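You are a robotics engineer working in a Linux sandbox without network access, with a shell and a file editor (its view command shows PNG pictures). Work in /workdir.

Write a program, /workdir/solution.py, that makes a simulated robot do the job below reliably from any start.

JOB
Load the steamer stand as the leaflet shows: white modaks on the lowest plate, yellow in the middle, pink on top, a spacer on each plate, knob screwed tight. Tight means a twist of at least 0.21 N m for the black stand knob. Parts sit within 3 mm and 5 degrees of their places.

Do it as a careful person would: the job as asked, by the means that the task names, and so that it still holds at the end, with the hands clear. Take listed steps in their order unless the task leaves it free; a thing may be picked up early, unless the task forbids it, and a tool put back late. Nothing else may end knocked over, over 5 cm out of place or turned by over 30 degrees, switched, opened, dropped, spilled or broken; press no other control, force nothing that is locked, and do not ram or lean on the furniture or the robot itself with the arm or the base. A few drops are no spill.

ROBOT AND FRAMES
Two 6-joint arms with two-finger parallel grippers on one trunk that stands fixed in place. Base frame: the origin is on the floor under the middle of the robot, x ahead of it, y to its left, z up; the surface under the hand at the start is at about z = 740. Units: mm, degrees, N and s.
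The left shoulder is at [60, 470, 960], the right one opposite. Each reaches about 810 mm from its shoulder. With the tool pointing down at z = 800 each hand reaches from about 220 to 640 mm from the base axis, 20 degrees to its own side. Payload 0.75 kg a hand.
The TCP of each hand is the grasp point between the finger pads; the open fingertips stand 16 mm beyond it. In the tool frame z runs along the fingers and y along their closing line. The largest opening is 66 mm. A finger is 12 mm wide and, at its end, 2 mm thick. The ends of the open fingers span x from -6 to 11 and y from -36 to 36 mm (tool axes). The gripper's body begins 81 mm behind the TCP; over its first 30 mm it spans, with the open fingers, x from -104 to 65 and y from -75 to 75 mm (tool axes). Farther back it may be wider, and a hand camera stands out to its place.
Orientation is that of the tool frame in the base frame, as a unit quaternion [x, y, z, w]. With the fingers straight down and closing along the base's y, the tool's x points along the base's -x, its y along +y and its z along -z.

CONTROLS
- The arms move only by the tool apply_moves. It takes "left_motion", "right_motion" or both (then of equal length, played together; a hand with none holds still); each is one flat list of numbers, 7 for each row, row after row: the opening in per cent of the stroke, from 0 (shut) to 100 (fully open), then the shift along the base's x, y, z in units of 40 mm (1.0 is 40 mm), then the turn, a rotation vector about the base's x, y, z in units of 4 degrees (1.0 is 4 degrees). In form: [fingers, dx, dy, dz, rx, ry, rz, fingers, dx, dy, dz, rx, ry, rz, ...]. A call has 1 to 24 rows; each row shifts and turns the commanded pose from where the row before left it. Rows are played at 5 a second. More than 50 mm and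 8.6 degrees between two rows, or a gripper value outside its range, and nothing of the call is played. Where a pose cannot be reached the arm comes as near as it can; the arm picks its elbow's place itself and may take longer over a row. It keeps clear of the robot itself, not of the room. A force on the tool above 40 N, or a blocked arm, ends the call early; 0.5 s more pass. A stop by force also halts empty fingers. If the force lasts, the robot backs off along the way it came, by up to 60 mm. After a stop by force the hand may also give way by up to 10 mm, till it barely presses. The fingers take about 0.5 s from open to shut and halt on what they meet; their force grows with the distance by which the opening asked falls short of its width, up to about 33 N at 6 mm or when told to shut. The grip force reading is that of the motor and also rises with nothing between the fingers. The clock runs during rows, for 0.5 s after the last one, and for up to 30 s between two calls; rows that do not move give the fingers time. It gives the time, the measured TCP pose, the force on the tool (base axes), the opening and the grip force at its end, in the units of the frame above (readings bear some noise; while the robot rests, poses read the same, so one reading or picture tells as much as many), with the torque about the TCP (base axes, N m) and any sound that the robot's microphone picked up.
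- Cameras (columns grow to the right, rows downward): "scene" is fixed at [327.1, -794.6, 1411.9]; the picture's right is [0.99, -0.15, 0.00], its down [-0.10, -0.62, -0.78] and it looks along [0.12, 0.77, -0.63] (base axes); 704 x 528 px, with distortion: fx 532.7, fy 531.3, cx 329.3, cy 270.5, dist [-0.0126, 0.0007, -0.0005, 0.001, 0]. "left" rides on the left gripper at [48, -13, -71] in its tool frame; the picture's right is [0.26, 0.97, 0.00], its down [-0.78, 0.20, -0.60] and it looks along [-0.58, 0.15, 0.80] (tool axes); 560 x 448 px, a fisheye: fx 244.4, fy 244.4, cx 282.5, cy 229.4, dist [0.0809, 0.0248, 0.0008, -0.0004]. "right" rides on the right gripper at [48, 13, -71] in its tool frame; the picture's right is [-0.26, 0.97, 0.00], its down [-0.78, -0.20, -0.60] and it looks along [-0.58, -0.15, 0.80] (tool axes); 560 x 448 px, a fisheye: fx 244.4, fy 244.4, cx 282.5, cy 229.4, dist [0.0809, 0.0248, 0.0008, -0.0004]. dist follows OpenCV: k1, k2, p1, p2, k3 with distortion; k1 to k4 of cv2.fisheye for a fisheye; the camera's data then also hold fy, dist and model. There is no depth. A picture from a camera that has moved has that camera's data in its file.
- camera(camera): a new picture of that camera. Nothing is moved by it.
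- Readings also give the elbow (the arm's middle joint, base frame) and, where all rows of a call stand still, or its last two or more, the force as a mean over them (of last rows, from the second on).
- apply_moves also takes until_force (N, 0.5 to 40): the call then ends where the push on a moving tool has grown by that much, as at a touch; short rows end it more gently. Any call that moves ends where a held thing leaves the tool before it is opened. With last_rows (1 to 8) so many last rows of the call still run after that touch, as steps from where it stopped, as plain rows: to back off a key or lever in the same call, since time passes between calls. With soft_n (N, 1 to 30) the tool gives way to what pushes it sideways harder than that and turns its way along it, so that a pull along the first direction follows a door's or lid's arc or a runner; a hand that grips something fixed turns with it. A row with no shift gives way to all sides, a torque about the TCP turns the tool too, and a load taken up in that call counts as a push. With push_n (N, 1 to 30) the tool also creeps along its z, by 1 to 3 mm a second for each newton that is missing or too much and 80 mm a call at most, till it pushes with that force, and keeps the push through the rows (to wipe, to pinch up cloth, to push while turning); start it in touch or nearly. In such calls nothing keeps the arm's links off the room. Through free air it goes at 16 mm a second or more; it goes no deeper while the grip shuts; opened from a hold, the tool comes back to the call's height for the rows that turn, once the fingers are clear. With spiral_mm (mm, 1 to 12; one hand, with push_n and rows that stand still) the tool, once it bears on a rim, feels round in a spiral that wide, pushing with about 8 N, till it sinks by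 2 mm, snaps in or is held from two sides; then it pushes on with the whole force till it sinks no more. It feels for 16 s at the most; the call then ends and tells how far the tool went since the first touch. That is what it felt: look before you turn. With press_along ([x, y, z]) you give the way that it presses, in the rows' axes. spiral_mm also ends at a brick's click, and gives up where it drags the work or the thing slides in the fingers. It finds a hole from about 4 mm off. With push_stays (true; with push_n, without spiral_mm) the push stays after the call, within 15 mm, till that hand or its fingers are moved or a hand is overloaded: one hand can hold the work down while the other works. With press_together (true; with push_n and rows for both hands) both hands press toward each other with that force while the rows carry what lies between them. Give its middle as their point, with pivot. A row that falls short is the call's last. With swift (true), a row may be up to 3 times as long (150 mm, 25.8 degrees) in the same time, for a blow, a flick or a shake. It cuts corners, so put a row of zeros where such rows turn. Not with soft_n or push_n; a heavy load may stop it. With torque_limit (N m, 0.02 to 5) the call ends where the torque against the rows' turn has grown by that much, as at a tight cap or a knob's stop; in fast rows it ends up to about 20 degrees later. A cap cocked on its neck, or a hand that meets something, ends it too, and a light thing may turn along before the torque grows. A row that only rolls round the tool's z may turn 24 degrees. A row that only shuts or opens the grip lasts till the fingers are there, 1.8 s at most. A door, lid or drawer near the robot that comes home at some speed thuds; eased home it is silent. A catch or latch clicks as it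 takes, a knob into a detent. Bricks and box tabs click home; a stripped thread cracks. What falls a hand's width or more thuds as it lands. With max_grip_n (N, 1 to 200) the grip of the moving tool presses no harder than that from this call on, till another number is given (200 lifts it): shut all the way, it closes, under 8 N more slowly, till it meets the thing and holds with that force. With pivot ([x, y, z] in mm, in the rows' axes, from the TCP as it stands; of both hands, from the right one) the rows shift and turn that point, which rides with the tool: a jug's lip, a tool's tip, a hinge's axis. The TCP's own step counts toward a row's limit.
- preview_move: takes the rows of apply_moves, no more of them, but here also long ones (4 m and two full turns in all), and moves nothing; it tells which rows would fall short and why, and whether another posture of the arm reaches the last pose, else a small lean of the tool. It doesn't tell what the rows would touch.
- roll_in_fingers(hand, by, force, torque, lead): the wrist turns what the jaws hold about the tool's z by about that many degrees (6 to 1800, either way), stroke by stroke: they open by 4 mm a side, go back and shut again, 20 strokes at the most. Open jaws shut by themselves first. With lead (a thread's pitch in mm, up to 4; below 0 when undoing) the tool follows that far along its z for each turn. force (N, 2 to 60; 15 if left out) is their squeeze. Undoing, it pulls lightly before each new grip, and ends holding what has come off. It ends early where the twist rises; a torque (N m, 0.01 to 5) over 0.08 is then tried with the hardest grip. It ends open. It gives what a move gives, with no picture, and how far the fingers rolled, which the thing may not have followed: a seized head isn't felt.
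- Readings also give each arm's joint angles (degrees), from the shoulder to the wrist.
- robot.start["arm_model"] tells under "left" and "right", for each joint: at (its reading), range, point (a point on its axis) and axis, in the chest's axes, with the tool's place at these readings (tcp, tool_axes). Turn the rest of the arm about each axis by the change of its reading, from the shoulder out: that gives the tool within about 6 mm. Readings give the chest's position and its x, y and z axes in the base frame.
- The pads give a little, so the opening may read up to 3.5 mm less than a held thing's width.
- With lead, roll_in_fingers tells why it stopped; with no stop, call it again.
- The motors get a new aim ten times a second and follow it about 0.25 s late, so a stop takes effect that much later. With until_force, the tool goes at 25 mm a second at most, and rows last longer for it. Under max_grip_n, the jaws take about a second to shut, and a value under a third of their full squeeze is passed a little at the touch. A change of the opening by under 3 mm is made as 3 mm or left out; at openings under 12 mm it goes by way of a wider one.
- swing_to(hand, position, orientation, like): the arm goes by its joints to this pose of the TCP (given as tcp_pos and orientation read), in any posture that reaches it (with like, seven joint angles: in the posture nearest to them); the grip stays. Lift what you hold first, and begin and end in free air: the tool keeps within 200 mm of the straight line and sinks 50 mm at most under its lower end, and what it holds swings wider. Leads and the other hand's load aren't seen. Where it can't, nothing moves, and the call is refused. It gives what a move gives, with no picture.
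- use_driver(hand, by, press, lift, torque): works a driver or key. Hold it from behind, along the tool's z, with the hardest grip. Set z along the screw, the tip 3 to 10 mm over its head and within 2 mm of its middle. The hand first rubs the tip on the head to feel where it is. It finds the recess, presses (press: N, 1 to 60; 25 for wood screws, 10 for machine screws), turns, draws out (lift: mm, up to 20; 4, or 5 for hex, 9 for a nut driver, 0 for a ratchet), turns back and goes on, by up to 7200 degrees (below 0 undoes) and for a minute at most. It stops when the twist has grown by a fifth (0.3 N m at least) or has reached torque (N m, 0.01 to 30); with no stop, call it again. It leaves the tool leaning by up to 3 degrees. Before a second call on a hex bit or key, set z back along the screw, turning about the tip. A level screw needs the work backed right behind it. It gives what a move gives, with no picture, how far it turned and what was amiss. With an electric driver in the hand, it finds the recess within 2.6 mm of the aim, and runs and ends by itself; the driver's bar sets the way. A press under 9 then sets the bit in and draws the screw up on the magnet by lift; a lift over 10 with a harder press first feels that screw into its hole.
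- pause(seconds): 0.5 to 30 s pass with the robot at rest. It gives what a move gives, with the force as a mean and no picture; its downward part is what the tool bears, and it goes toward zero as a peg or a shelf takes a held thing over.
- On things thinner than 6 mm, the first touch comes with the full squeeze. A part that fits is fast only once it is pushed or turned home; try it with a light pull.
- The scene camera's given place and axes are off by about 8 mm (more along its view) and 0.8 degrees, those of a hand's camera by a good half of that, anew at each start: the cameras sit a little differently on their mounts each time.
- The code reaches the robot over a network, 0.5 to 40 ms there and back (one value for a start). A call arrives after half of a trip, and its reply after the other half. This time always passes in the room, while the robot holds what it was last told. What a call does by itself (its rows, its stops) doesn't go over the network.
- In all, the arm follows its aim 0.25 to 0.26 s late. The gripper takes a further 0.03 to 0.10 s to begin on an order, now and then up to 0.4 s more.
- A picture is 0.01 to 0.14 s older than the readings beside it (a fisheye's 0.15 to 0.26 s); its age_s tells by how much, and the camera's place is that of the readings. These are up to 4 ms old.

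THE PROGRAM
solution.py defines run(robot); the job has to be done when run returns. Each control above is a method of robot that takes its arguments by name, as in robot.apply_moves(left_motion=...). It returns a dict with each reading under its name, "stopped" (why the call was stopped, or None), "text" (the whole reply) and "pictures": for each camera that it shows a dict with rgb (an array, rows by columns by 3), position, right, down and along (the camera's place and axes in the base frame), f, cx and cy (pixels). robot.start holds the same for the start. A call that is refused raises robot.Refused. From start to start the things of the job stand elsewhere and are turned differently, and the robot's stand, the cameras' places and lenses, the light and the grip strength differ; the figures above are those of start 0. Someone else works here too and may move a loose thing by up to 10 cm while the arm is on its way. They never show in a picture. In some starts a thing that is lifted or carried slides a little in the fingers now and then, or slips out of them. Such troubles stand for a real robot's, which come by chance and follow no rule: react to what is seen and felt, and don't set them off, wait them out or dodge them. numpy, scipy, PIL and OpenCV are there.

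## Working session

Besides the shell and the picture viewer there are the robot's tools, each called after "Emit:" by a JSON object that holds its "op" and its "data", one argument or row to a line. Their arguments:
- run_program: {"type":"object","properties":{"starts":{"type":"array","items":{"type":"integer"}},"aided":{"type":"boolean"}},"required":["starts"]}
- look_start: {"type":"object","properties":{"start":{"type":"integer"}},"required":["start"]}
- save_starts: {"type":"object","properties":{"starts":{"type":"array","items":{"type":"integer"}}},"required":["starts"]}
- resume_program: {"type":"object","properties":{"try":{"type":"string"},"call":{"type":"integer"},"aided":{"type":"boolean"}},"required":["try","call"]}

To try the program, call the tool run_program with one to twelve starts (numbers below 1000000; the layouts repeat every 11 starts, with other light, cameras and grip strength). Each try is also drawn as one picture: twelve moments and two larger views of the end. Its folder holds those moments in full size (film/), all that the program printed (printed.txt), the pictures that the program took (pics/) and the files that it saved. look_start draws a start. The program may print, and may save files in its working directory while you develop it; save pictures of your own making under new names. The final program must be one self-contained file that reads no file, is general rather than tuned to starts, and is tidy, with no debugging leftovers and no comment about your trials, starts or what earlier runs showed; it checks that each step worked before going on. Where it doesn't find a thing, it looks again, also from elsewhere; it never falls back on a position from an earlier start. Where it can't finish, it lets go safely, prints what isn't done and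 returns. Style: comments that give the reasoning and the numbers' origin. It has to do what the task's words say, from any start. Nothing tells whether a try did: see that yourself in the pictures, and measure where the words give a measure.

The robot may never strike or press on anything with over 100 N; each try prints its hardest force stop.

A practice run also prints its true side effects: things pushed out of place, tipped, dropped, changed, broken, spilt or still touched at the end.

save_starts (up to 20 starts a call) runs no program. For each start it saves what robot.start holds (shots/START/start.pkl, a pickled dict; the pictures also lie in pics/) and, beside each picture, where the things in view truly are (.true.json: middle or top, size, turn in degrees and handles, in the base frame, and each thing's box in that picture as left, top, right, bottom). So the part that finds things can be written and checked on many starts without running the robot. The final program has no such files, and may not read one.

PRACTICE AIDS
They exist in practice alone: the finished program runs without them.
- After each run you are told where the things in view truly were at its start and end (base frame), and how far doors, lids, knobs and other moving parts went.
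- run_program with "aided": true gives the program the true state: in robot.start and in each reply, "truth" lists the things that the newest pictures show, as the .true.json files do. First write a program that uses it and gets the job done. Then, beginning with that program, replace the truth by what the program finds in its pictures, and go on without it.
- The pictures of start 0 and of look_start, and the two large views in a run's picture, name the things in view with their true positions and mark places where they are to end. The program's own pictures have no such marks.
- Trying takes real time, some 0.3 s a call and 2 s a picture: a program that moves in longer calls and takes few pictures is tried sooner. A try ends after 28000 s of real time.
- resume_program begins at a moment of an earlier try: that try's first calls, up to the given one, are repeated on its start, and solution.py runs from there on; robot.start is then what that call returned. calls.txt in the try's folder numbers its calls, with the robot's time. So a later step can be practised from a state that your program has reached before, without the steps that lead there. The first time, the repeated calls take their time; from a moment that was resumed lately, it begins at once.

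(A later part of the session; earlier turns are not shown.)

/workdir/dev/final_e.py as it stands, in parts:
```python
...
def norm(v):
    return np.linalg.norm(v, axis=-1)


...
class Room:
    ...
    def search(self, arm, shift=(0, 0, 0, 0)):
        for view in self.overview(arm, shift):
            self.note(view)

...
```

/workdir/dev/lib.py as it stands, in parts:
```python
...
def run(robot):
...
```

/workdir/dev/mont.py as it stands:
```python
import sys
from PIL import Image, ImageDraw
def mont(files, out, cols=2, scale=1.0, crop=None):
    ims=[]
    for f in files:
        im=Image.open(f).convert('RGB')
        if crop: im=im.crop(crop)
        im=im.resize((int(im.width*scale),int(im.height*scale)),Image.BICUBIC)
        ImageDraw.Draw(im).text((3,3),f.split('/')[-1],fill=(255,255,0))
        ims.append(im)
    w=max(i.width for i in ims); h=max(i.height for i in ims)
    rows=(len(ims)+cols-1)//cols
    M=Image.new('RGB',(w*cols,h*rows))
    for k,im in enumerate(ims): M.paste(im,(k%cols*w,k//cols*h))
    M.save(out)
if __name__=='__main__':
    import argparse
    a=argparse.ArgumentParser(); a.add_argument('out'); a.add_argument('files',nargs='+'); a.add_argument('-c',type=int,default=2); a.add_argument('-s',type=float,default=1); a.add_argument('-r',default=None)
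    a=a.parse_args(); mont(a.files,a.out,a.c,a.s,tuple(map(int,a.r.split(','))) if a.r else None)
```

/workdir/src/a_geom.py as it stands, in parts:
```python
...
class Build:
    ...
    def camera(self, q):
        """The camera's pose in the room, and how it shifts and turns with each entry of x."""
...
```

```bash
cd /workdir/runs/052_start400; ls; ls film; awk '$4!="apply_moves"' calls.txt | sed -n '/^4[89][0-9]/,/^62/p' | awk '{printf "%s:%s:%s ", $1,$2,substr($4,1,3)}'; echo; ls pics/*.png | sed 's/pics.//;s/.png//' | sort -n | awk -F_ '$1>620 && $1<800' | tr '\n' ' '
```

```text
calls.txt
film
film.png
pics
printed.txt
solution.py
00_0s.png
01_50s.png
02_109s.png
03_182s.png
04_292s.png
05_452s.png
06_738s.png
07_909s.png
08_1121s.png
09_1385s.png
10_1712s.png
11_2003s.png
483:1027.2:cam 486:1032.4:cam 489:1037.5:cam 492:1048.0:cam 494:1051.4:cam 501:1062.0:cam 505:1073.0:cam 508:1078.2:cam 511:1083.9:cam 513:1089.2:cam 515:1092.6:cam 521:1102.3:cam 523:1108.0:swi 525:1109.7:cam 527:1113.5:cam 529:1117.7:cam 531:1121.4:cam 533:1128.4:cam 535:1132.1:cam 537:1136.5:cam 539:1140.2:cam 541:1146.6:cam 543:1150.3:cam 545:1154.5:cam 547:1158.0:cam 549:1164.6:swi 551:1166.3:cam 553:1170.1:cam 555:1174.2:cam 557:1177.8:cam 559:1184.9:swi 562:1192.4:cam 565:1200.4:swi 567:1202.1:cam 569:1205.9:cam 571:1210.0:cam 573:1213.6:cam 575:1220.6:cam 577:1224.4:cam 579:1228.5:cam 581:1232.1:cam 583:1238.1:cam 585:1241.8:cam 587:1246.0:cam 589:1249.7:cam 591:1256.3:swi 593:1258.0:cam 595:1261.8:cam 597:1266.0:cam 599:1269.5:cam 601:1276.2:swi 604:1283.7:cam 607:1291.7:swi 609:1293.4:cam 611:1297.1:cam 613:1301.3:cam 615:1305.0:cam 617:1311.8:cam 619:1315.6:cam 621:1320.0:cam 
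625_left 627_left 629_left 631_left 633_left 635_left 637_left 639_left 641_left 643_left 645_left 648_left 652_right 654_right 656_right 658_right 663_left 668_left 670_left 672_left 674_left 676_left 679_left 681_left 683_left 685_left 687_left 689_left 691_left 695_right 697_right 699_right 701_right 706_left 712_left 714_left 716_left 718_left 720_left 722_left 724_left 726_left 728_left 730_left 732_left 734_left 738_right 740_right 742_right 744_right 750_left 755_left 757_left 759_left 761_left 763_left 765_left 767_left 769_left 771_left 773_left 775_left 777_left 781_right 784_right 786_right 788_right 793_left 798_left 
```

View /workdir/runs/052_start400/film.png

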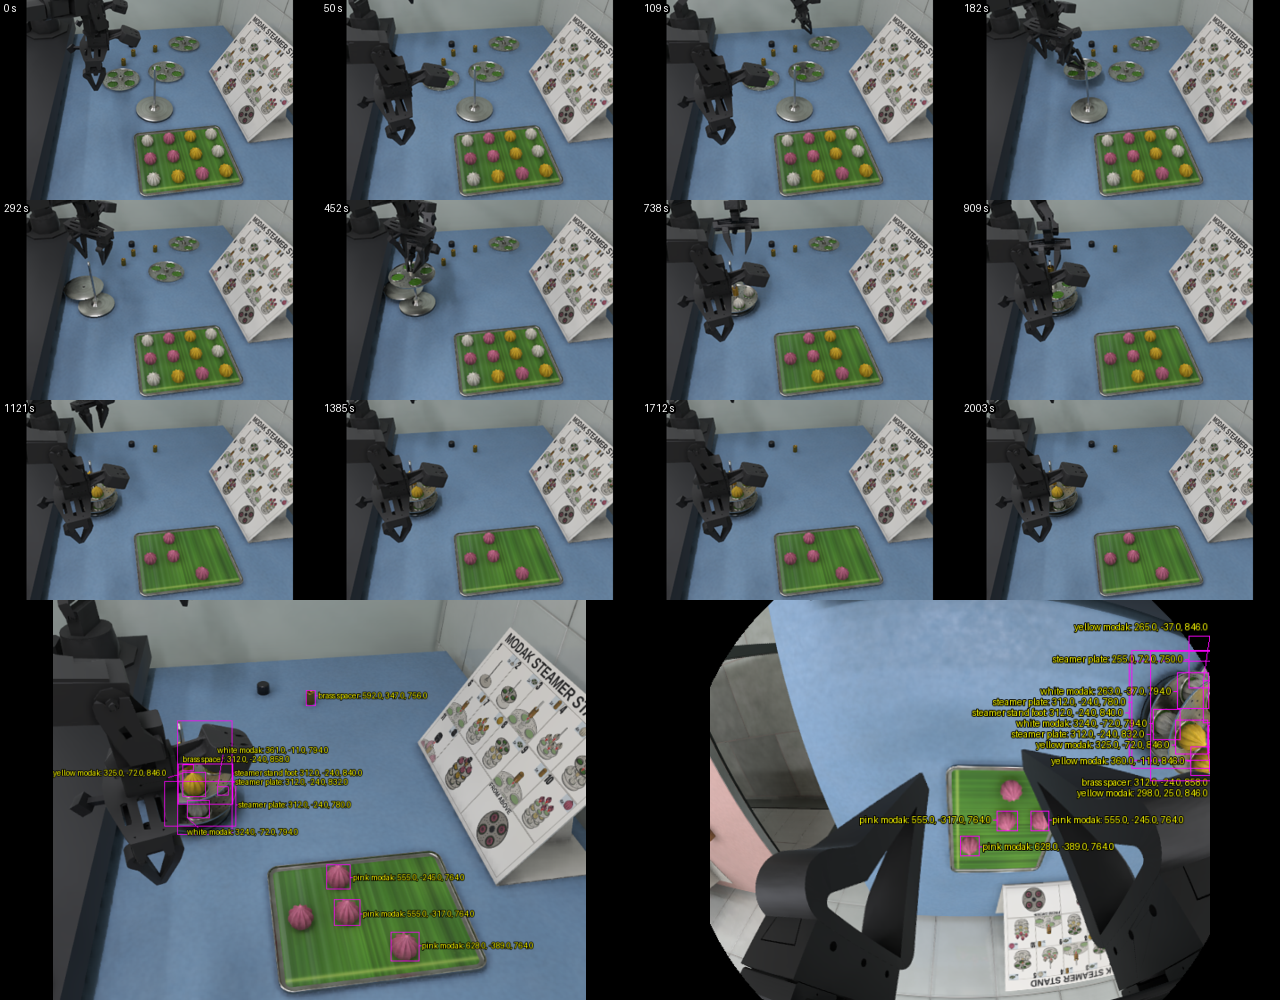

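```bash
cd /workdir/runs/052_start400; sed -n 60,135p calls.txt | awk '{printf "%s:%s:%s ", $1,$2,substr($4,1,3)}'; echo; ls pics/*.png | sed 's/pics.//;s/.png//' | sort -n | awk -F_ '$1>85 && $1<200' | tr '\n' ' '; python3 - <<'EOF'
import glob,subprocess
f=sorted((x for x in glob.glob('pics/*left.png')),key=lambda x:int(x[5:].split('_')[0]))
f=[x for x in f if 100<int(x[5:].split('_')[0])<200][:12]
subprocess.run(['python3','/workdir/dev/mont.py','/workdir/v/m.png','-c','4','-s','.65',*f])
EOF
```

```text
60:157.1:app 61:157.5:cam 62:162.6:app 63:167.5:app 64:167.9:cam 65:170.6:app 66:172.5:app 67:174.1:app 68:174.5:cam 69:176.5:app 70:179.3:app 71:179.7:cam 72:182.2:app 73:184.7:app 74:186.6:app 75:188.1:app 76:190.4:app 77:190.9:cam 78:196.0:app 79:196.7:swi 80:198.9:app 81:203.9:app 82:204.3:cam 83:208.2:app 84:211.0:app 85:212.7:app 86:217.8:app 87:220.6:app 88:223.3:app 89:226.2:app 90:228.5:app 91:230.6:app 92:232.0:app 93:233.3:app 94:235.6:app 95:236.9:app 96:238.3:app 97:240.8:app 98:246.1:app 99:246.8:app 100:247.6:swi 101:252.8:app 102:253.2:cam 103:255.6:app 104:256.0:cam 105:258.4:app 106:258.8:cam 107:259.9:app 108:265.3:app 109:267.6:app 110:268.0:cam 111:270.7:app 112:272.4:app 113:272.8:cam 114:274.9:app 115:277.6:app 116:278.0:cam 117:283.8:app 118:286.6:app 119:287.7:app 120:289.2:app 121:291.5:app 122:292.2:swi 123:297.6:app 124:298.3:swi 125:299.6:app 126:300.0:cam 127:303.4:app 128:303.8:cam 129:307.5:app 130:307.9:cam 131:311.1:app 132:311.5:cam 133:317.9:app 134:318.6:swi 135:324.0:app 
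086_left 091_left 094_left 101_left 107_left 131_left 133_left 135_left 140_left 143_left 147_left 158_left 160_left 163_left 165_left 171_left 173_left 175_left 182_left 
```

View /workdir/v/m.png

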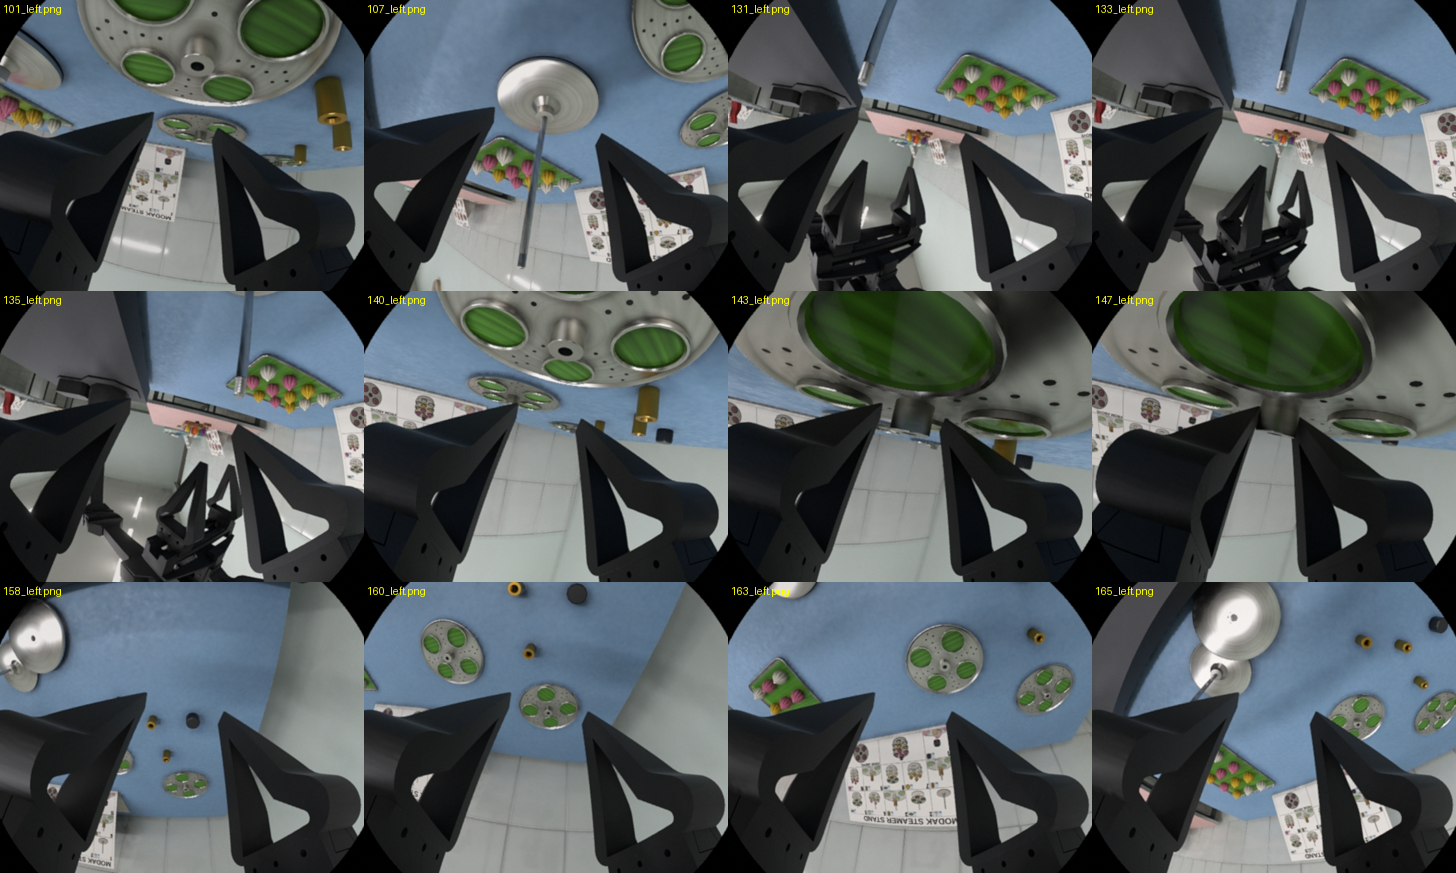

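```bash
cd /workdir; cat > solution.py <<'EOF'
def run(robot):
    s = robot.start
    print([l for l in s['text'].split('\n') if not l.startswith(('right', 'chest', 'truth'))][:14])
    for cam in 'left', 'scene':
        r = robot.camera(camera=cam)
    t = r.get('truth', [])
    t = t if isinstance(t, list) else sum(t.values(), [])
    print([(x['name'], x['centre'], x.get('tilt')) for x in t if 'plate' in x['name'] or 'foot' in x['name']])
EOF
```

```text
(no output)
```

Emit:
{"op": "resume_program", "data": {
  "try": "052_start400",
  "call": 117,
  "aided": true
}}

```text
start 400: the program ran to its end; ended at 284 s after 2 calls; force stops 0; side effects: mo plate1 is still touched; picture: runs/053_start400/film.png
truly, at the start (base frame, mm): steamer stand foot middle [529.0, -82.0, 840.0], turned 57.0 degrees; steamer plate middle [410.0, 126.0, 750.0], turned -90.0 degrees; brass spacer middle [479.0, 320.0, 756.0], turned 104.0 degrees; white modak middle [484.0, -390.0, 764.0], turned -16.0 degrees; white modak middle [483.0, -246.0, 764.0], turned -90.0 degrees; white modak middle [699.0, -245.0, 764.0], turned -117.0 degrees; white modak middle [699.0, -317.0, 764.0], turned -80.0 degrees; steamer plate middle [616.0, 159.0, 750.0], turned -78.0 degrees; brass spacer middle [427.0, 244.0, 756.0], turned -132.0 degrees; yellow modak middle [700.0, -389.0, 764.0], turned -43.0 degrees; yellow modak middle [627.0, -317.0, 764.0], turned 169.0 degrees; yellow modak middle [556.0, -389.0, 764.0], turned 95.0 degrees; yellow modak middle [627.0, -245.0, 764.0], turned 132.0 degrees; steamer plate middle [754.0, 402.0, 750.0], turned -121.0 degrees; brass spacer middle [592.0, 347.0, 756.0], turned 82.0 degrees; pink modak middle [555.0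, -245.0, 764.0], turned 21.0 degrees
truly, at the end (base frame, mm): steamer stand foot middle [309.0, -30.0, 840.0], turned 51.0 degrees; steamer plate middle [309.0, 23.0, 1031.0], turned -179.0 degrees; brass spacer middle [479.0, 320.0, 756.0], turned 104.0 degrees; white modak middle [484.0, -390.0, 764.0], turned -16.0 degrees; white modak middle [483.0, -246.0, 764.0], turned -90.0 degrees; white modak middle [699.0, -245.0, 764.0], turned -117.0 degrees; white modak middle [699.0, -317.0, 764.0], turned -80.0 degrees; steamer plate middle [616.0, 159.0, 750.0], turned -78.0 degrees; brass spacer middle [427.0, 244.0, 756.0], turned -132.0 degrees; yellow modak middle [700.0, -389.0, 764.0], turned -43.0 degrees; yellow modak middle [627.0, -317.0, 764.0], turned 169.0 degrees; yellow modak middle [556.0, -389.0, 764.0], turned 95.0 degrees; yellow modak middle [627.0, -245.0, 764.0], turned 132.0 degrees; steamer plate middle [754.0, 402.0, 750.0], turned -121.0 degrees; brass spacer middle [592.0, 347.0, 756.0], turned 82.0 degrees; pink modak middle [555.0, -245.0, 764.0], turned 21.0 degrees
['clock: 283.8', 'left_tcp_pos: [315.4, 29.5, 1048.9]', 'left_orientation: [0.439, 0.837, -0.253, 0.203]', 'left_contact_force: [-0.6, -1.2, -5.2]', 'left_moment: [0.13, 0.09, 0.0]', 'left_opening: 21.0', 'left_gripper_force: 27.5', 'left_joint angles: [54.1, 7.5, 0.0, 90.8, 20.2, 48.3, -10.3]', 'left_elbow: [117.9, 391.2, 1250.2]', "left joints allow a turn about the tool's z of: [160.0, -180.0]"]
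[('steamer stand foot', [309.0, -30.0, 840.0], 0), ('steamer plate', [309.0, 23.0, 1031.0], 18), ('steamer plate', [616.0, 159.0, 750.0], 0), ('steamer plate', [754.0, 402.0, 750.0], 0)]
```

Emit:
{"op": "resume_program", "data": {
  "try": "052_start400",
  "call": 118,
  "aided": true
}}

```text
start 400: the program ran to its end; ended at 287 s after 2 calls; force stops 0; side effects: mo plate1 is still touched; picture: runs/054_start400/film.png
truly, at the start (base frame, mm): steamer stand foot middle [529.0, -82.0, 840.0], turned 57.0 degrees; steamer plate middle [410.0, 126.0, 750.0], turned -90.0 degrees; brass spacer middle [479.0, 320.0, 756.0], turned 104.0 degrees; white modak middle [484.0, -390.0, 764.0], turned -16.0 degrees; white modak middle [483.0, -246.0, 764.0], turned -90.0 degrees; white modak middle [699.0, -245.0, 764.0], turned -117.0 degrees; white modak middle [699.0, -317.0, 764.0], turned -80.0 degrees; steamer plate middle [616.0, 159.0, 750.0], turned -78.0 degrees; brass spacer middle [427.0, 244.0, 756.0], turned -132.0 degrees; yellow modak middle [700.0, -389.0, 764.0], turned -43.0 degrees; yellow modak middle [627.0, -317.0, 764.0], turned 169.0 degrees; yellow modak middle [556.0, -389.0, 764.0], turned 95.0 degrees; yellow modak middle [627.0, -245.0, 764.0], turned 132.0 degrees; steamer plate middle [754.0, 402.0, 750.0], turned -121.0 degrees; brass spacer middle [592.0, 347.0, 756.0], turned 82.0 degrees; pink modak middle [555.0, -245.0, 764.0], turned 21.0 degrees
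truly, at the end (base frame, mm): steamer stand foot middle [309.0, -30.0, 840.0], turned 51.0 degrees; steamer plate middle [213.0, 43.0, 796.0], turned -28.0 degrees; brass spacer middle [479.0, 320.0, 756.0], turned 104.0 degrees; white modak middle [484.0, -390.0, 764.0], turned -16.0 degrees; white modak middle [483.0, -246.0, 764.0], turned -90.0 degrees; white modak middle [699.0, -245.0, 764.0], turned -117.0 degrees; white modak middle [699.0, -317.0, 764.0], turned -80.0 degrees; steamer plate middle [616.0, 159.0, 750.0], turned -78.0 degrees; brass spacer middle [427.0, 244.0, 756.0], turned -132.0 degrees; yellow modak middle [700.0, -389.0, 764.0], turned -43.0 degrees; yellow modak middle [627.0, -317.0, 764.0], turned 169.0 degrees; yellow modak middle [556.0, -389.0, 764.0], turned 95.0 degrees; yellow modak middle [627.0, -245.0, 764.0], turned 132.0 degrees; steamer plate middle [754.0, 402.0, 750.0], turned -121.0 degrees; brass spacer middle [592.0, 347.0, 756.0], turned 82.0 degrees; pink modak middle [555.0, -245.0, 764.0], turned 21.0 degrees
['clock: 286.5', 'left_tcp_pos: [305.2, -0.8, 1190.7]', 'left_orientation: [0.575, 0.579, -0.365, 0.448]', 'left_contact_force: [-2.2, 2.0, -1.0]', 'left_moment: [-0.08, 0.06, 0.07]', 'left_opening: 0.0', 'left_gripper_force: 21.4', 'left_joint angles: [51.5, 0.5, 0.0, 90.0, 57.3, 37.0, -68.8]', 'left_elbow: [98.9, 421.2, 1260.2]', "left joints allow a turn about the tool's z of: [100.0, -240.0]", 'heard: thud', 'stopped in row 9 (left hand): the held thing left the tool; the commanded pose is now the measured one']
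[('steamer stand foot', [309.0, -30.0, 840.0], 0), ('steamer plate', [213.0, 43.0, 796.0], 138), ('steamer plate', [616.0, 159.0, 750.0], 0), ('steamer plate', [754.0, 402.0, 750.0], 0)]
```

```bash
cd /workdir; cp dev/final_e.py solution.py; cd dev; cat > v8.py <<'EOF'
from util import *
import re
np.set_printoptions(precision=1)
num=lambda t: np.array([float(x) for x in re.findall(r'-?[\d.]+',t)])
for d in sorted(glob.glob('/workdir/runs/0[2345]*')):
    if int(d.split('/')[-1][:3])<27: continue
    try: T=open(d+'/trace.txt').read().split('\n')
    except Exception: continue
    last=None; prev=''
    for l in T:
        if ' take ' in l: last=None; what=' '.join(l.split()[3:6])[:18]; n0=int(l[1:].split()[0])
        if 'shut' in l: prev=l; n0=int(l[1:].split()[0])
        if 'left the tool' in l and '!!' in l: print(d.split('/')[-1],l.split()[0],'OUT',what,re.search(r'row \d+',l)[0],'calls after grip',int(l[1:].split()[0])-n0)
        if 'check_hold' in l:
            if 'NO FIT' in l:
                if int(d.split('/')[-1][:3])>=33: print(d.split('/')[-1],l.split()[0],'nofit',what,l.split()[2][:22])
                continue
            m=re.search(r' d (\[.*?\])',l); dd=num(m[1])
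            if last and (norm(dd[:3])>2 or norm(dd[3:5])>4) : print(d.split('/')[-1],l.split()[0],'slid',what,l.split()[2][:22],dd)
            last=1
EOF
python3 v8.py | cut -c1-130
```

```text
027_start15 [649 slid left knob [475.3 check_hold<put_on_rod [ 0.2 -0.2  2.   2.5 -0.7 -0.5]
027_start15 [659 slid left knob [475.3 check_hold<put_on_rod [ 0.3  0.7  0.   4.8  0.7 -0. ]
027_start17 [119 slid left plate [480.2 check_hold<put_on_rod [ 0.1  0.1 -2.5 -0.1 -0.1  0.4]
027_start17 [327 OUT left spacer [381.6 row 7 calls after grip 1
027_start18 [130 OUT left plate [426.7 row 7 calls after grip 1
027_start18 [386 slid right yellow modak check_hold<carry_modak [ 1.8 -0.2 -4.7  1.   0.9  0.9]
027_start18 [525 slid left spacer [342.9 check_hold<put_on_rod [ 0.1  0.1 -0.8  2.9  3.1 -0.2]
027_start20 [234 slid right white modak check_hold<carry_modak [ 0.2 -2.3 -0.3 -1.3 -0.  -0.4]
028_start17 [239 slid right white modak check_hold<carry_modak [-0.2  0.2 -6.5  0.9 -0.7  0.7]
028_start24 [92 slid left plate [461.6 check_hold<enter [ 0.1  0.2 -2.9  0.6 -0.   3. ]
028_start27 [477 slid right yellow modak check_hold<carry_modak [ 0.2 -0.1 -3.9  0.1  0.5 -0.7]
029_start26 [111 OUT left plate [420.3 row 6 calls after grip 1
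029_start27 [83 OUT left plate [513. row 7 calls after grip 1
029_start27 [371 slid right yellow modak check_hold<carry_modak [-0.1 -0.4 -2.4  1.2  2.1 -0.4]
029_start27 [532 slid right pink modak check_hold<carry_modak [ 0.8 -0.3 -2.9 -0.8 -1.1  1. ]
029_start28 [328 slid left plate [709.7 check_hold<enter [-0.1  0.1 -3.9 -0.4  0.  -0.5]
030_start33 [425 OUT left plate [675.2 row 8 calls after grip 1
030_start35 [99 slid left plate [461.5 check_hold<enter [-1.  -1.4 -3.3 -1.2  0.7  0.6]
030_start35 [603 slid right pink modak check_hold<carry_modak [ 0.1 -0.4 -3.7  0.1 -0.3 -0. ]
030_start36 [216 slid right white modak check_hold<carry_modak [-0.1 -0.4 -4.1 -0.7  0.3 30.9]
031_start43 [499 slid right pink modak check_hold<carry_modak [ 0.2  0.7 -2.4 -1.6  0.   1.8]
032_start48 [127 slid left plate [419.3 check_hold<enter [-0.1  2.4  0.4  5.5 -0.1  8. ]
034_start58 [280 OUT left plate [627. row 5 calls after grip 3
034_start58 [527 slid left spacer [510.1 check_hold<enter [-0.6  0.3 -2.2 -1.6 -1.6  0.2]
034_start58 [613 slid right pink modak check_hold<carry_modak [-0.1  0.  -2.4  0.2  0.3  0.8]
034_start60 [296 slid left spacer [372.3 check_hold<enter [ 0.  -0.5  0.1 -4.8 -0.6  0.3]
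040_start101 [304 slid left spacer [414.1 check_hold<enter [-0.2  0.  -1.4 -4.8  0.9  0.6]
040_start115 [111 slid left plate [513.5 check_hold<enter [-0.1 -1.5  0.1 -4.9  0.1  3.8]
040_start120 [89 nofit left plate [456. check_hold<take
040_start129 [281 nofit left plate [315.8 check_hold<enter
040_start129 [510 slid right yellow modak check_hold<carry_modak [-0.5 -0.  -6.4  1.7 -0.5  3.1]
040_start149 [232 slid right white modak check_hold<carry_modak [ 0.1 -2.1 -0.5 -1.8 -0.  -0.7]
040_start149 [586 slid right pink modak check_hold<carry_modak [ 0.6  0.3 -3.4  0.   0.   0.4]
041_start144 [205 slid right white modak check_hold<carry_modak [ 0.1 -0.7 -1.9  0.4  0.9 -0.7]
041_start165 [104 slid left plate [431.9 check_hold<enter [-1.4 -2.4 -3.1 -2.8  1.6 -1.7]
041_start166 [211 slid right white modak check_hold<carry_modak [ 1.  -1.  -3.5  0.3 -0.2  3.7]
041_start166 [637 slid left knob [512.5 check_hold<enter [ 0.2 -0.6 -1.8 -3.1 -3.1  0.5]
041_start184 [377 slid right yellow modak check_hold<carry_modak [-0.6  0.7  0.9  3.7  2.6  0.9]
041_start197 [205 slid right white modak check_hold<carry_modak [ 0.7 -0.4 -7.  -0.5  0.4  0.2]
041_start197 [598 slid left knob [450.3 check_hold<enter [ 0.2  0.3 -0.9 -3.7 -2.3 -1.2]
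044_start300 [198 OUT left spacer [413.3 row 9 calls after grip 1
045_start129 [158 nofit left spacer [403.9 check_hold<take
046_start101 [364 slid left plate [763. check_hold<enter [-0.6 -0.8 -3.  -1.1  0.7  3.4]
046_start300 [338 slid left plate [626.7 check_hold<enter [ 0.7  0.1 -2.  -0.8 -1.5  1.4]
046_start300 [353 nofit left plate [626.7 check_hold<enter
047_start308 [167 nofit left plate [430.8 check_hold<enter
048_start312 [74 OUT left plate [408.6 row 7 calls after grip 1
048_start313 [275 slid left plate [767.6 check_hold<enter [ 0.  -0.4 -5.4 -1.3  0.1 -1.3]
048_start316 [72 OUT left plate [388.2 row 6 calls after grip 1
048_start316 [430 slid right yellow modak check_hold<carry_modak [ 0.2 -0.3 -3.5 -0.9 -0.3  2.3]
048_start317 [347 OUT left spacer [455.3 row 8 calls after grip 1
048_start317 [422 slid left spacer [458.8 check_hold<enter [-0.  -0.8  0.1 -4.7 -0.   0.1]
048_start317 [444 slid right yellow modak check_hold<carry_modak [-0.1 -0.4 -3.  -1.1  0.5  5.2]
051_start321 [105 nofit left plate [461.8 check_hold<enter
051_start325 [73 OUT left plate [396.5 row 6 calls after grip 3
051_start325 [286 slid right white modak check_hold<carry_modak [ 0.   0.3 -2.1  0.   0.2 30.8]
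051_start325 [382 slid left plate [708.7 check_hold<enter [ 0.   0.3 -4.  -1.1 -0.1 -4.3]
051_start325 [702 slid right pink modak check_hold<carry_modak [ 0.1 -1.3 -2.4 -3.  -0.7  2.4]
```

```bash
cd /workdir && wc -l src/*.py && cat src/e_plan.py
```

```text
   219 src/a_geom.py
   179 src/b_arm.py
   526 src/c_view.py
    94 src/d_survey.py
   120 src/e_plan.py
   178 src/f_room.py
   689 src/g_job.py
    14 src/h_run.py
  2019 total


# ------------------------------------------------------------------ planning
# Obstacles are upright columns (x, y, radius, top); the hand is a cloud of points.

def box_points(x, y, z, pitch=12.):
    """Points on the faces of a box, given by its three spans."""
    axes = [np.linspace(low, high, int(np.ceil((high - low) / pitch)) + 1) for low, high in (x, y, z)]
    grid = np.stack(np.meshgrid(*axes), -1).reshape(-1, 3)
    return grid[np.any((grid == grid.min(0)) | (grid == grid.max(0)), 1)]


def finger_points():
    """The finger on the +y side with the jaws shut: a wedge that widens and thickens from its tip."""
    points = []
    for back in (0, 5, 10, 16, 23, 31, 40, 50, 60, 70, 82, 94):
        across = np.linspace(max(-2.5 - .35 * back, -30), 9 + .22 * back, 2 + back // 14)
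        points += [(x, y, 16 - back) for x in across
                   for y in np.linspace(.1 * back, min(2.5 + .42 * back, 27), 2 + back // 40)]
    return np.array(points)


def hand_points(side):
    """Rail, motor, wrist, the housing on the -x side and the fisheye on its stalk (tool frame)."""
    right = np.vstack([box_points((-21, 21), (-76, 76), (-105, -80)),
                       *(ring(31, z, 16) for z in range(-93, -147, -13)),
                       box_points((-33, 33), (-33, 33), (-230, -146), 22),
                       box_points((-106, -32), (-22, 22), (-146, -101), 15),
                       box_points((43, 66), (0, 26), (-100, -77)),
                       box_points((20, 40), (7, 19), (-106, -88)),
                       box_points((20, 34), (-12, 7), (-106, -93))])
    return right if side == 'right' else right * [1, -1, 1]


FINGER, HANDS = finger_points(), {side: hand_points(side) for side in SHOULDER}


def hand_shape(side, opening, carried=()):
    finger = FINGER + [0, opening / 2, 0]
    return np.vstack([HANDS[side], finger, finger * [1, -1, 1], np.reshape(carried, (-1, 3))])


def gap(points, columns):
    """The least distance from the points to the columns and the robot's base, up to 40 mm."""
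    least = np.maximum(points[:, 0] - TRUNK_FRONT, points[:, 2] - TRUNK_TOP).min()
    columns = np.reshape(columns, (-1, 4))
    low, high, reach = points.min(0), points.max(0), columns[:, 2:3] + 40
    near = columns[np.all((columns[:, :2] + reach > low[:2]) & (columns[:, :2] - reach < high[:2]), 1)
                   & (columns[:, 3] + 40 > low[2])]
    if len(near):
        x, y, z = points[points[:, 2] < near[:, 3].max() + 40].T[:, :, None]
        out, over = np.hypot(x - near[:, 0], y - near[:, 1]) - near[:, 2], z - near[:, 3]
        least = np.where((out > 0) & (over > 0), np.hypot(out, over), np.maximum(out, over)).min(initial=least)
    return min(least, 40.)


def strain(q):
    """How bad a posture is: nought for an easy one, one at the edge of what works. Near full
    stretch friction reads as a large force, a straight wrist cannot be steered, and folded up
    the arm meets its own base."""
    if q is None:
        return np.inf
    excess = [(60 - q[2]) / 24, (q[2] - 130) / 18, (q[1] - 60) / 9.5, (28 - q[4]) / 22, (q[4] - 108) / 14,
              (abs(q[3]) - 145) / 23, (abs(q[5]) - 145) / 23]
    return max(0, *excess) ** 2


def hardship(arm, p, R, rise, shape, columns):
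    """How bad it is to come straight down by rise to a pose: one is the edge of what works, be
    it by strain or by coming within 4 mm of something."""
    cost = max(strain(arm.build.joints(p + z * UP, R)) for z in np.linspace(0, rise, 2 + int(rise / 70)))
    return cost if cost > 1 else cost + (max(0, 16 - gap(shape @ R.T + p, columns)) / 12) ** 2


def route(arm, goal, columns, shape, margin=22.):
    """Joint waypoints to the goal that keep hand and forearm clear: the shortest way through
    places above the start and the goal and through postures with the arm drawn in."""
    def room(q):
        p, R, points, axes = arm.build.chain(q)
        forearm = np.linspace(points[2], points[3], 12)[:, None] + np.outer([-30, 0, 30], axes[1]) - 40 * UP
        cloud = np.vstack([shape @ R.T + p, *forearm])
        return min(gap(cloud, columns), cloud[:, 2].min() - TABLE)

    def lifted(q):
        """Postures above q and to its sides, drawn in toward the shoulder where the arm is too short."""
        p, R = arm.build.tool(q)
        inward = unit(at_height(SHOULDER[arm.side] - p, 0))
        for z, aside in itertools.product((830, 900, 985, 1030), (0, -45, 45)):
            for back in (0, 25, 50, 90) if z > p[2] + 20 else ():
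                above = arm.build.joints(at_height(p, z) + back * inward + aside * np.cross(UP, inward), R)
                if strain(above) < 1.5 and np.abs(above - q).max() < 150:
                    yield above
                    break

    def clear(a, b):
        # Close to its ends the way may be as tight as they are.
        for q in np.linspace(a, b, int(np.abs((b - a) / [1, 1, 1.5, 4, 3, 5]).max()) + 2)[1:]:
            p = arm.build.tool(q)[0]
            if room(q) < min(margin, *(least - 2 + norm(p - end) / 6 for end, least in ends)):
                return False
        return True

    ends = [(arm.build.tool(q)[0], room(q)) for q in (arm.q, goal)]
    drawn_in = [np.r_[swing, bend, q[3:]] for q in (arm.q, goal) for bend in ((0, 90), (-25, 105))
                for swing in (arm.q[0], goal[0], 0)]
    nodes = [goal, arm.q, *lifted(arm.q), *lifted(goal), *drawn_in]
    length = norm((np.array(nodes)[:, None] - nodes) * [8, 8, 6, 2, 3, 1]) + 10
    queue, reached = [(0., 0., [1, 1])], set()
    while queue:
        _, so_far, way = heapq.heappop(queue)
        if way[-1] in reached or not clear(nodes[way[-2]], nodes[way[-1]]):
            continue
        if way[-1] == 0:
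            return [nodes[k] for k in way[1:]]
        reached.add(way[-1])
        for k, more in enumerate(length[way[-1]]):
            heapq.heappush(queue, (so_far + more + length[k, 0], so_far + more, way + [k]))
    if margin > 12:
        return route(arm, goal, columns, shape, margin - 7)
    raise Trouble(f'the {arm.side} arm finds no free way')
```

```bash
cd /workdir && cat src/f_room.py
```

```text
# ------------------------------------------------------- what stands where

class Thing:
    def __init__(self, kind, p, R=np.eye(3)):
        self.kind, self.p, self.R = kind, p, R
        self.checked = True   # seen since it was last let go

    def columns(self):
        return [[*self.p[:2], radius, self.p[2] + top] for radius, top in self.kind.steps]


def refit(view, kind, p, R, prior, reach, squeeze=np.eye(3)):
    """A part's pose from a close view, given one that may be reach mm off; or None. Between the
    fingers only a plate's nearest six holes may show, and a modak's colour is lost in the shade."""
    if kind is PLATE:
        far = np.clip(reach * view.focal[0] / norm(p - view.p), 6, 16)
        fits = [fit_plate(view, p, R, prior, *way) for way in ((5, False), (min(far, 12), False), (far, True))]
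        least = 5 if len(open_holes(view, p, R)) > 7 else 4
        return max((fit for fit in fits if fit and fit.holes >= least), key=lambda fit: fit.holes, default=None)
    fit = (fit_modak(view, kind, p, R, prior, reach, squeeze) if kind in MODAKS
           else fit_solid(view, kind, p, R, prior, reach))
    least = .2 if kind in MODAKS and norm(p - view.build.tool(view.q)[0]) < 40 else .6
    return fit if fit and fit.seen > .25 and fit.share > .25 and fit.fill > least else None


class Room:
    """The two arms and what is known of the things around them."""

    # x, y, heading and tilt of the hand for views from above its half of the table; the first
    # is also where it waits. The right arm's are the mirror image.
    OVERVIEW = [(320, 400, -15, 0), (520, 400, -8, 15), (510, 150, -35, 15), (340, 110, -52, 5)]
    OVERVIEW_HEIGHT = ROD_TOP + 65
    GRID = np.arange(200., 900, 5), np.arange(-700., 700, 5)

    def __init__(self, robot):
        self.robot = robot
        self.left, self.right = self.arms = [Arm(robot, side) for side in SHOULDER]
        self.loose, self.loaded = [], []
        self.bare = 0.   # for each place of the grid, whether the bare table has been seen there
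        self.again, self.whim, self.dice = False, 0., np.random.default_rng(0)

    def all(self, kind):
        return [thing for thing in self.loose if thing.kind is kind]

    def columns(self, *without):
        """Till the stand is found, anything may be as high as its rod."""
        unknown = [] if self.all(STAND) else [[0, 0, 2000, ROD_TOP]]
        return unknown + [column for thing in self.loose + self.loaded if thing not in without
                          for column in thing.columns()]

    def shape(self, arm):
        carried = arm.held.kind.underside @ arm.hold[1].T + arm.hold[0] if arm.held else ()
        return hand_shape(arm.side, arm.opening, carried)

    def go(self, arm, p, R, margin=22.):
        if arm.adrift:
            arm.anchor()
        arm.sweep(route(arm, arm.joints(p, R), self.columns(), self.shape(arm), margin))

    def go_over(self, arm, x, y, heading, tilt):
        mirror = 1 if arm is self.left else -1
        self.go(arm, np.array([x, mirror * y, self.OVERVIEW_HEIGHT]), pointing(mirror * heading, tilt))

    def park(self, arm):
        """Hard pushes shift the commanded pose by a little, so it is set anew here."""
        self.go_over(arm, *self.OVERVIEW[0])
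        arm.anchor()

    def overview(self, arm, shift=(0, 0, 0, 0)):
        views = []
        for place in self.OVERVIEW:
            self.go_over(arm, *np.add(place, shift))
            views.append(arm.look())
        return views

    def note(self, view):
        """Brings the map up to date: drops what the view shows to be gone, adds what it shows."""
        view.place()
        self.bare = np.maximum(self.bare, view.plan(view.colours['table'], *self.GRID, TABLE))
        for thing in list(self.loose):
            inside = thing.p + thing.kind.middle + ring(.6 * thing.kind.radius, 0, 12)
            inside = inside[view.shows(inside)]
            if (len(inside) > 5 and norm((thing.p - view.p)[:2]) < 400
                    and sample(view.ground(thing.kind), view.project(inside)).mean() > .4):
                self.loose.remove(thing)
        stack = [column for thing in self.loaded for column in thing.columns()]
        for kind in KINDS:
            # What steel mirrors may pass for a part, and an upright spacer for a fallen one.
            surer = KINDS[:-1] if kind is FALLEN else KINDS[:min(KINDS.index(kind), 2)]
            for fit in detect(view, kind):
                p, R = fit.pose()
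                clash = [thing for thing in self.loose
                         if norm((thing.p - p)[:2]) < .8 * (thing.kind.radius + kind.radius)]
                if (gap(np.linspace(view.p, p + kind.middle, 40), stack) < 0
                        or any(thing.kind in surer for thing in clash)):
                    continue
                thing = next((thing for thing in clash if thing.kind is kind), Thing(kind, p))
                thing.p, thing.R = at_height(p, kind.floor), rz(bearing(R[:, 0]))
                self.loose = [other for other in self.loose if other not in clash] + [thing]

    def search(self, arm, shift=(0, 0, 0, 0)):
        for view in self.overview(arm, shift):
            self.note(view)

    def find(self, arm, kind, wanted=1):
        """The loose parts of a kind; if too few are known, it looks from two sets of places."""
        for shift in (0, 0, 0, 0), (-25, 50, 30, 0):
            if len(self.all(kind)) < wanted:
                self.search(arm, shift)
        if not self.all(kind):
            raise Trouble(f'no {kind.name} is in sight')
        return self.all(kind)

    # The readings put a hand centimetres off its true place, so both arms are first calibrated
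    # on the plates, whose holes give a full pose in every view.

    def calibrate(self, survey, view):
        view.place()
        known = sum(other.build is view.build for other in survey.views) > 2
        for p, R in plate_candidates(view, view.p, 520, TABLE + np.array([0] if known else [-30, 0, 30])):
            fit = fit_plate(view, p, R, spread(30, 30, 30, 6, 6, 10))
            if fit and fit.holes >= 16:
                survey.add(fit)
        if view in survey.views:
            survey.solve(3)
            survey.split_moved(view)

    def vantage(self, arm, place, distance, heading, tilt, roll):
        """A hand pose that has a place in view above the fingers, leaning further if need be."""
        lens_p, lens_R = arm.build.lens()
        for more in range(0, 45, 5):
            R = pointing(bearing(place - SHOULDER[arm.side]) + heading * (1 - more / 50), tilt + more, roll)
            p = place - (distance + 2 * more) * unit(R @ lens_R @ [0, -.3, 1]) - R @ lens_p
            if strain(arm.build.joints(p, R)) < .8 and gap(self.shape(arm) @ R.T + p, self.columns()) > 35:
                return p, R
        return None

    def go_see(self, arm, place, wishes):
        """Goes to the first of these vantages that can be had, and tells whether there is one."""
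        pose = next(filter(None, (self.vantage(arm, place, *wish) for wish in wishes)), None)
        if pose:
            self.go(arm, *pose)
        return bool(pose)

    def survey(self):
        survey, views = Survey([arm.build for arm in self.arms]), []
        for arm in self.arms:
            self.park(arm)
        for arm in self.arms:
            arm.build.balance = arm.build.balance * white_balance(arm.look())
            views += self.overview(arm)
            self.park(arm)
            fingers = fit_fingers(views[-4:])
            if fingers:
                survey.fingers[arm.build] = fingers
            for view in views[-4:]:
                self.calibrate(survey, view)
        for view in views:
            self.note(view)
        if not survey.marks:
            raise Trouble('no plate is in sight')
        for arm in self.arms:
            wanted = [(0, 230, 0, 10, 0), (0, 220, 35, 35, 0), (0, 220, -35, 35, 0),
                      (0, 240, 0, 15, 90), (0, 240, 0, 15, -90), (0, 240, 0, 20, 150)]
            for rank, *wish in wanted + [(1, 200, 0, 30, 0), (2, 200, 0, 30, 0)] * (arm is self.left):
                plates = sorted((plate.p for plate in self.all(PLATE)), key=lambda p: norm(p - SHOULDER[arm.side]))
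                pose = rank < len(plates) and self.vantage(arm, plates[rank], *wish)
                if pose:
                    self.go(arm, *pose, 35)
                    views.append(arm.look())
                    self.calibrate(survey, views[-1])
                    self.note(views[-1])
            self.park(arm)
        self.loose, self.bare = [], 0.
        for view in views:
            self.note(view)
```

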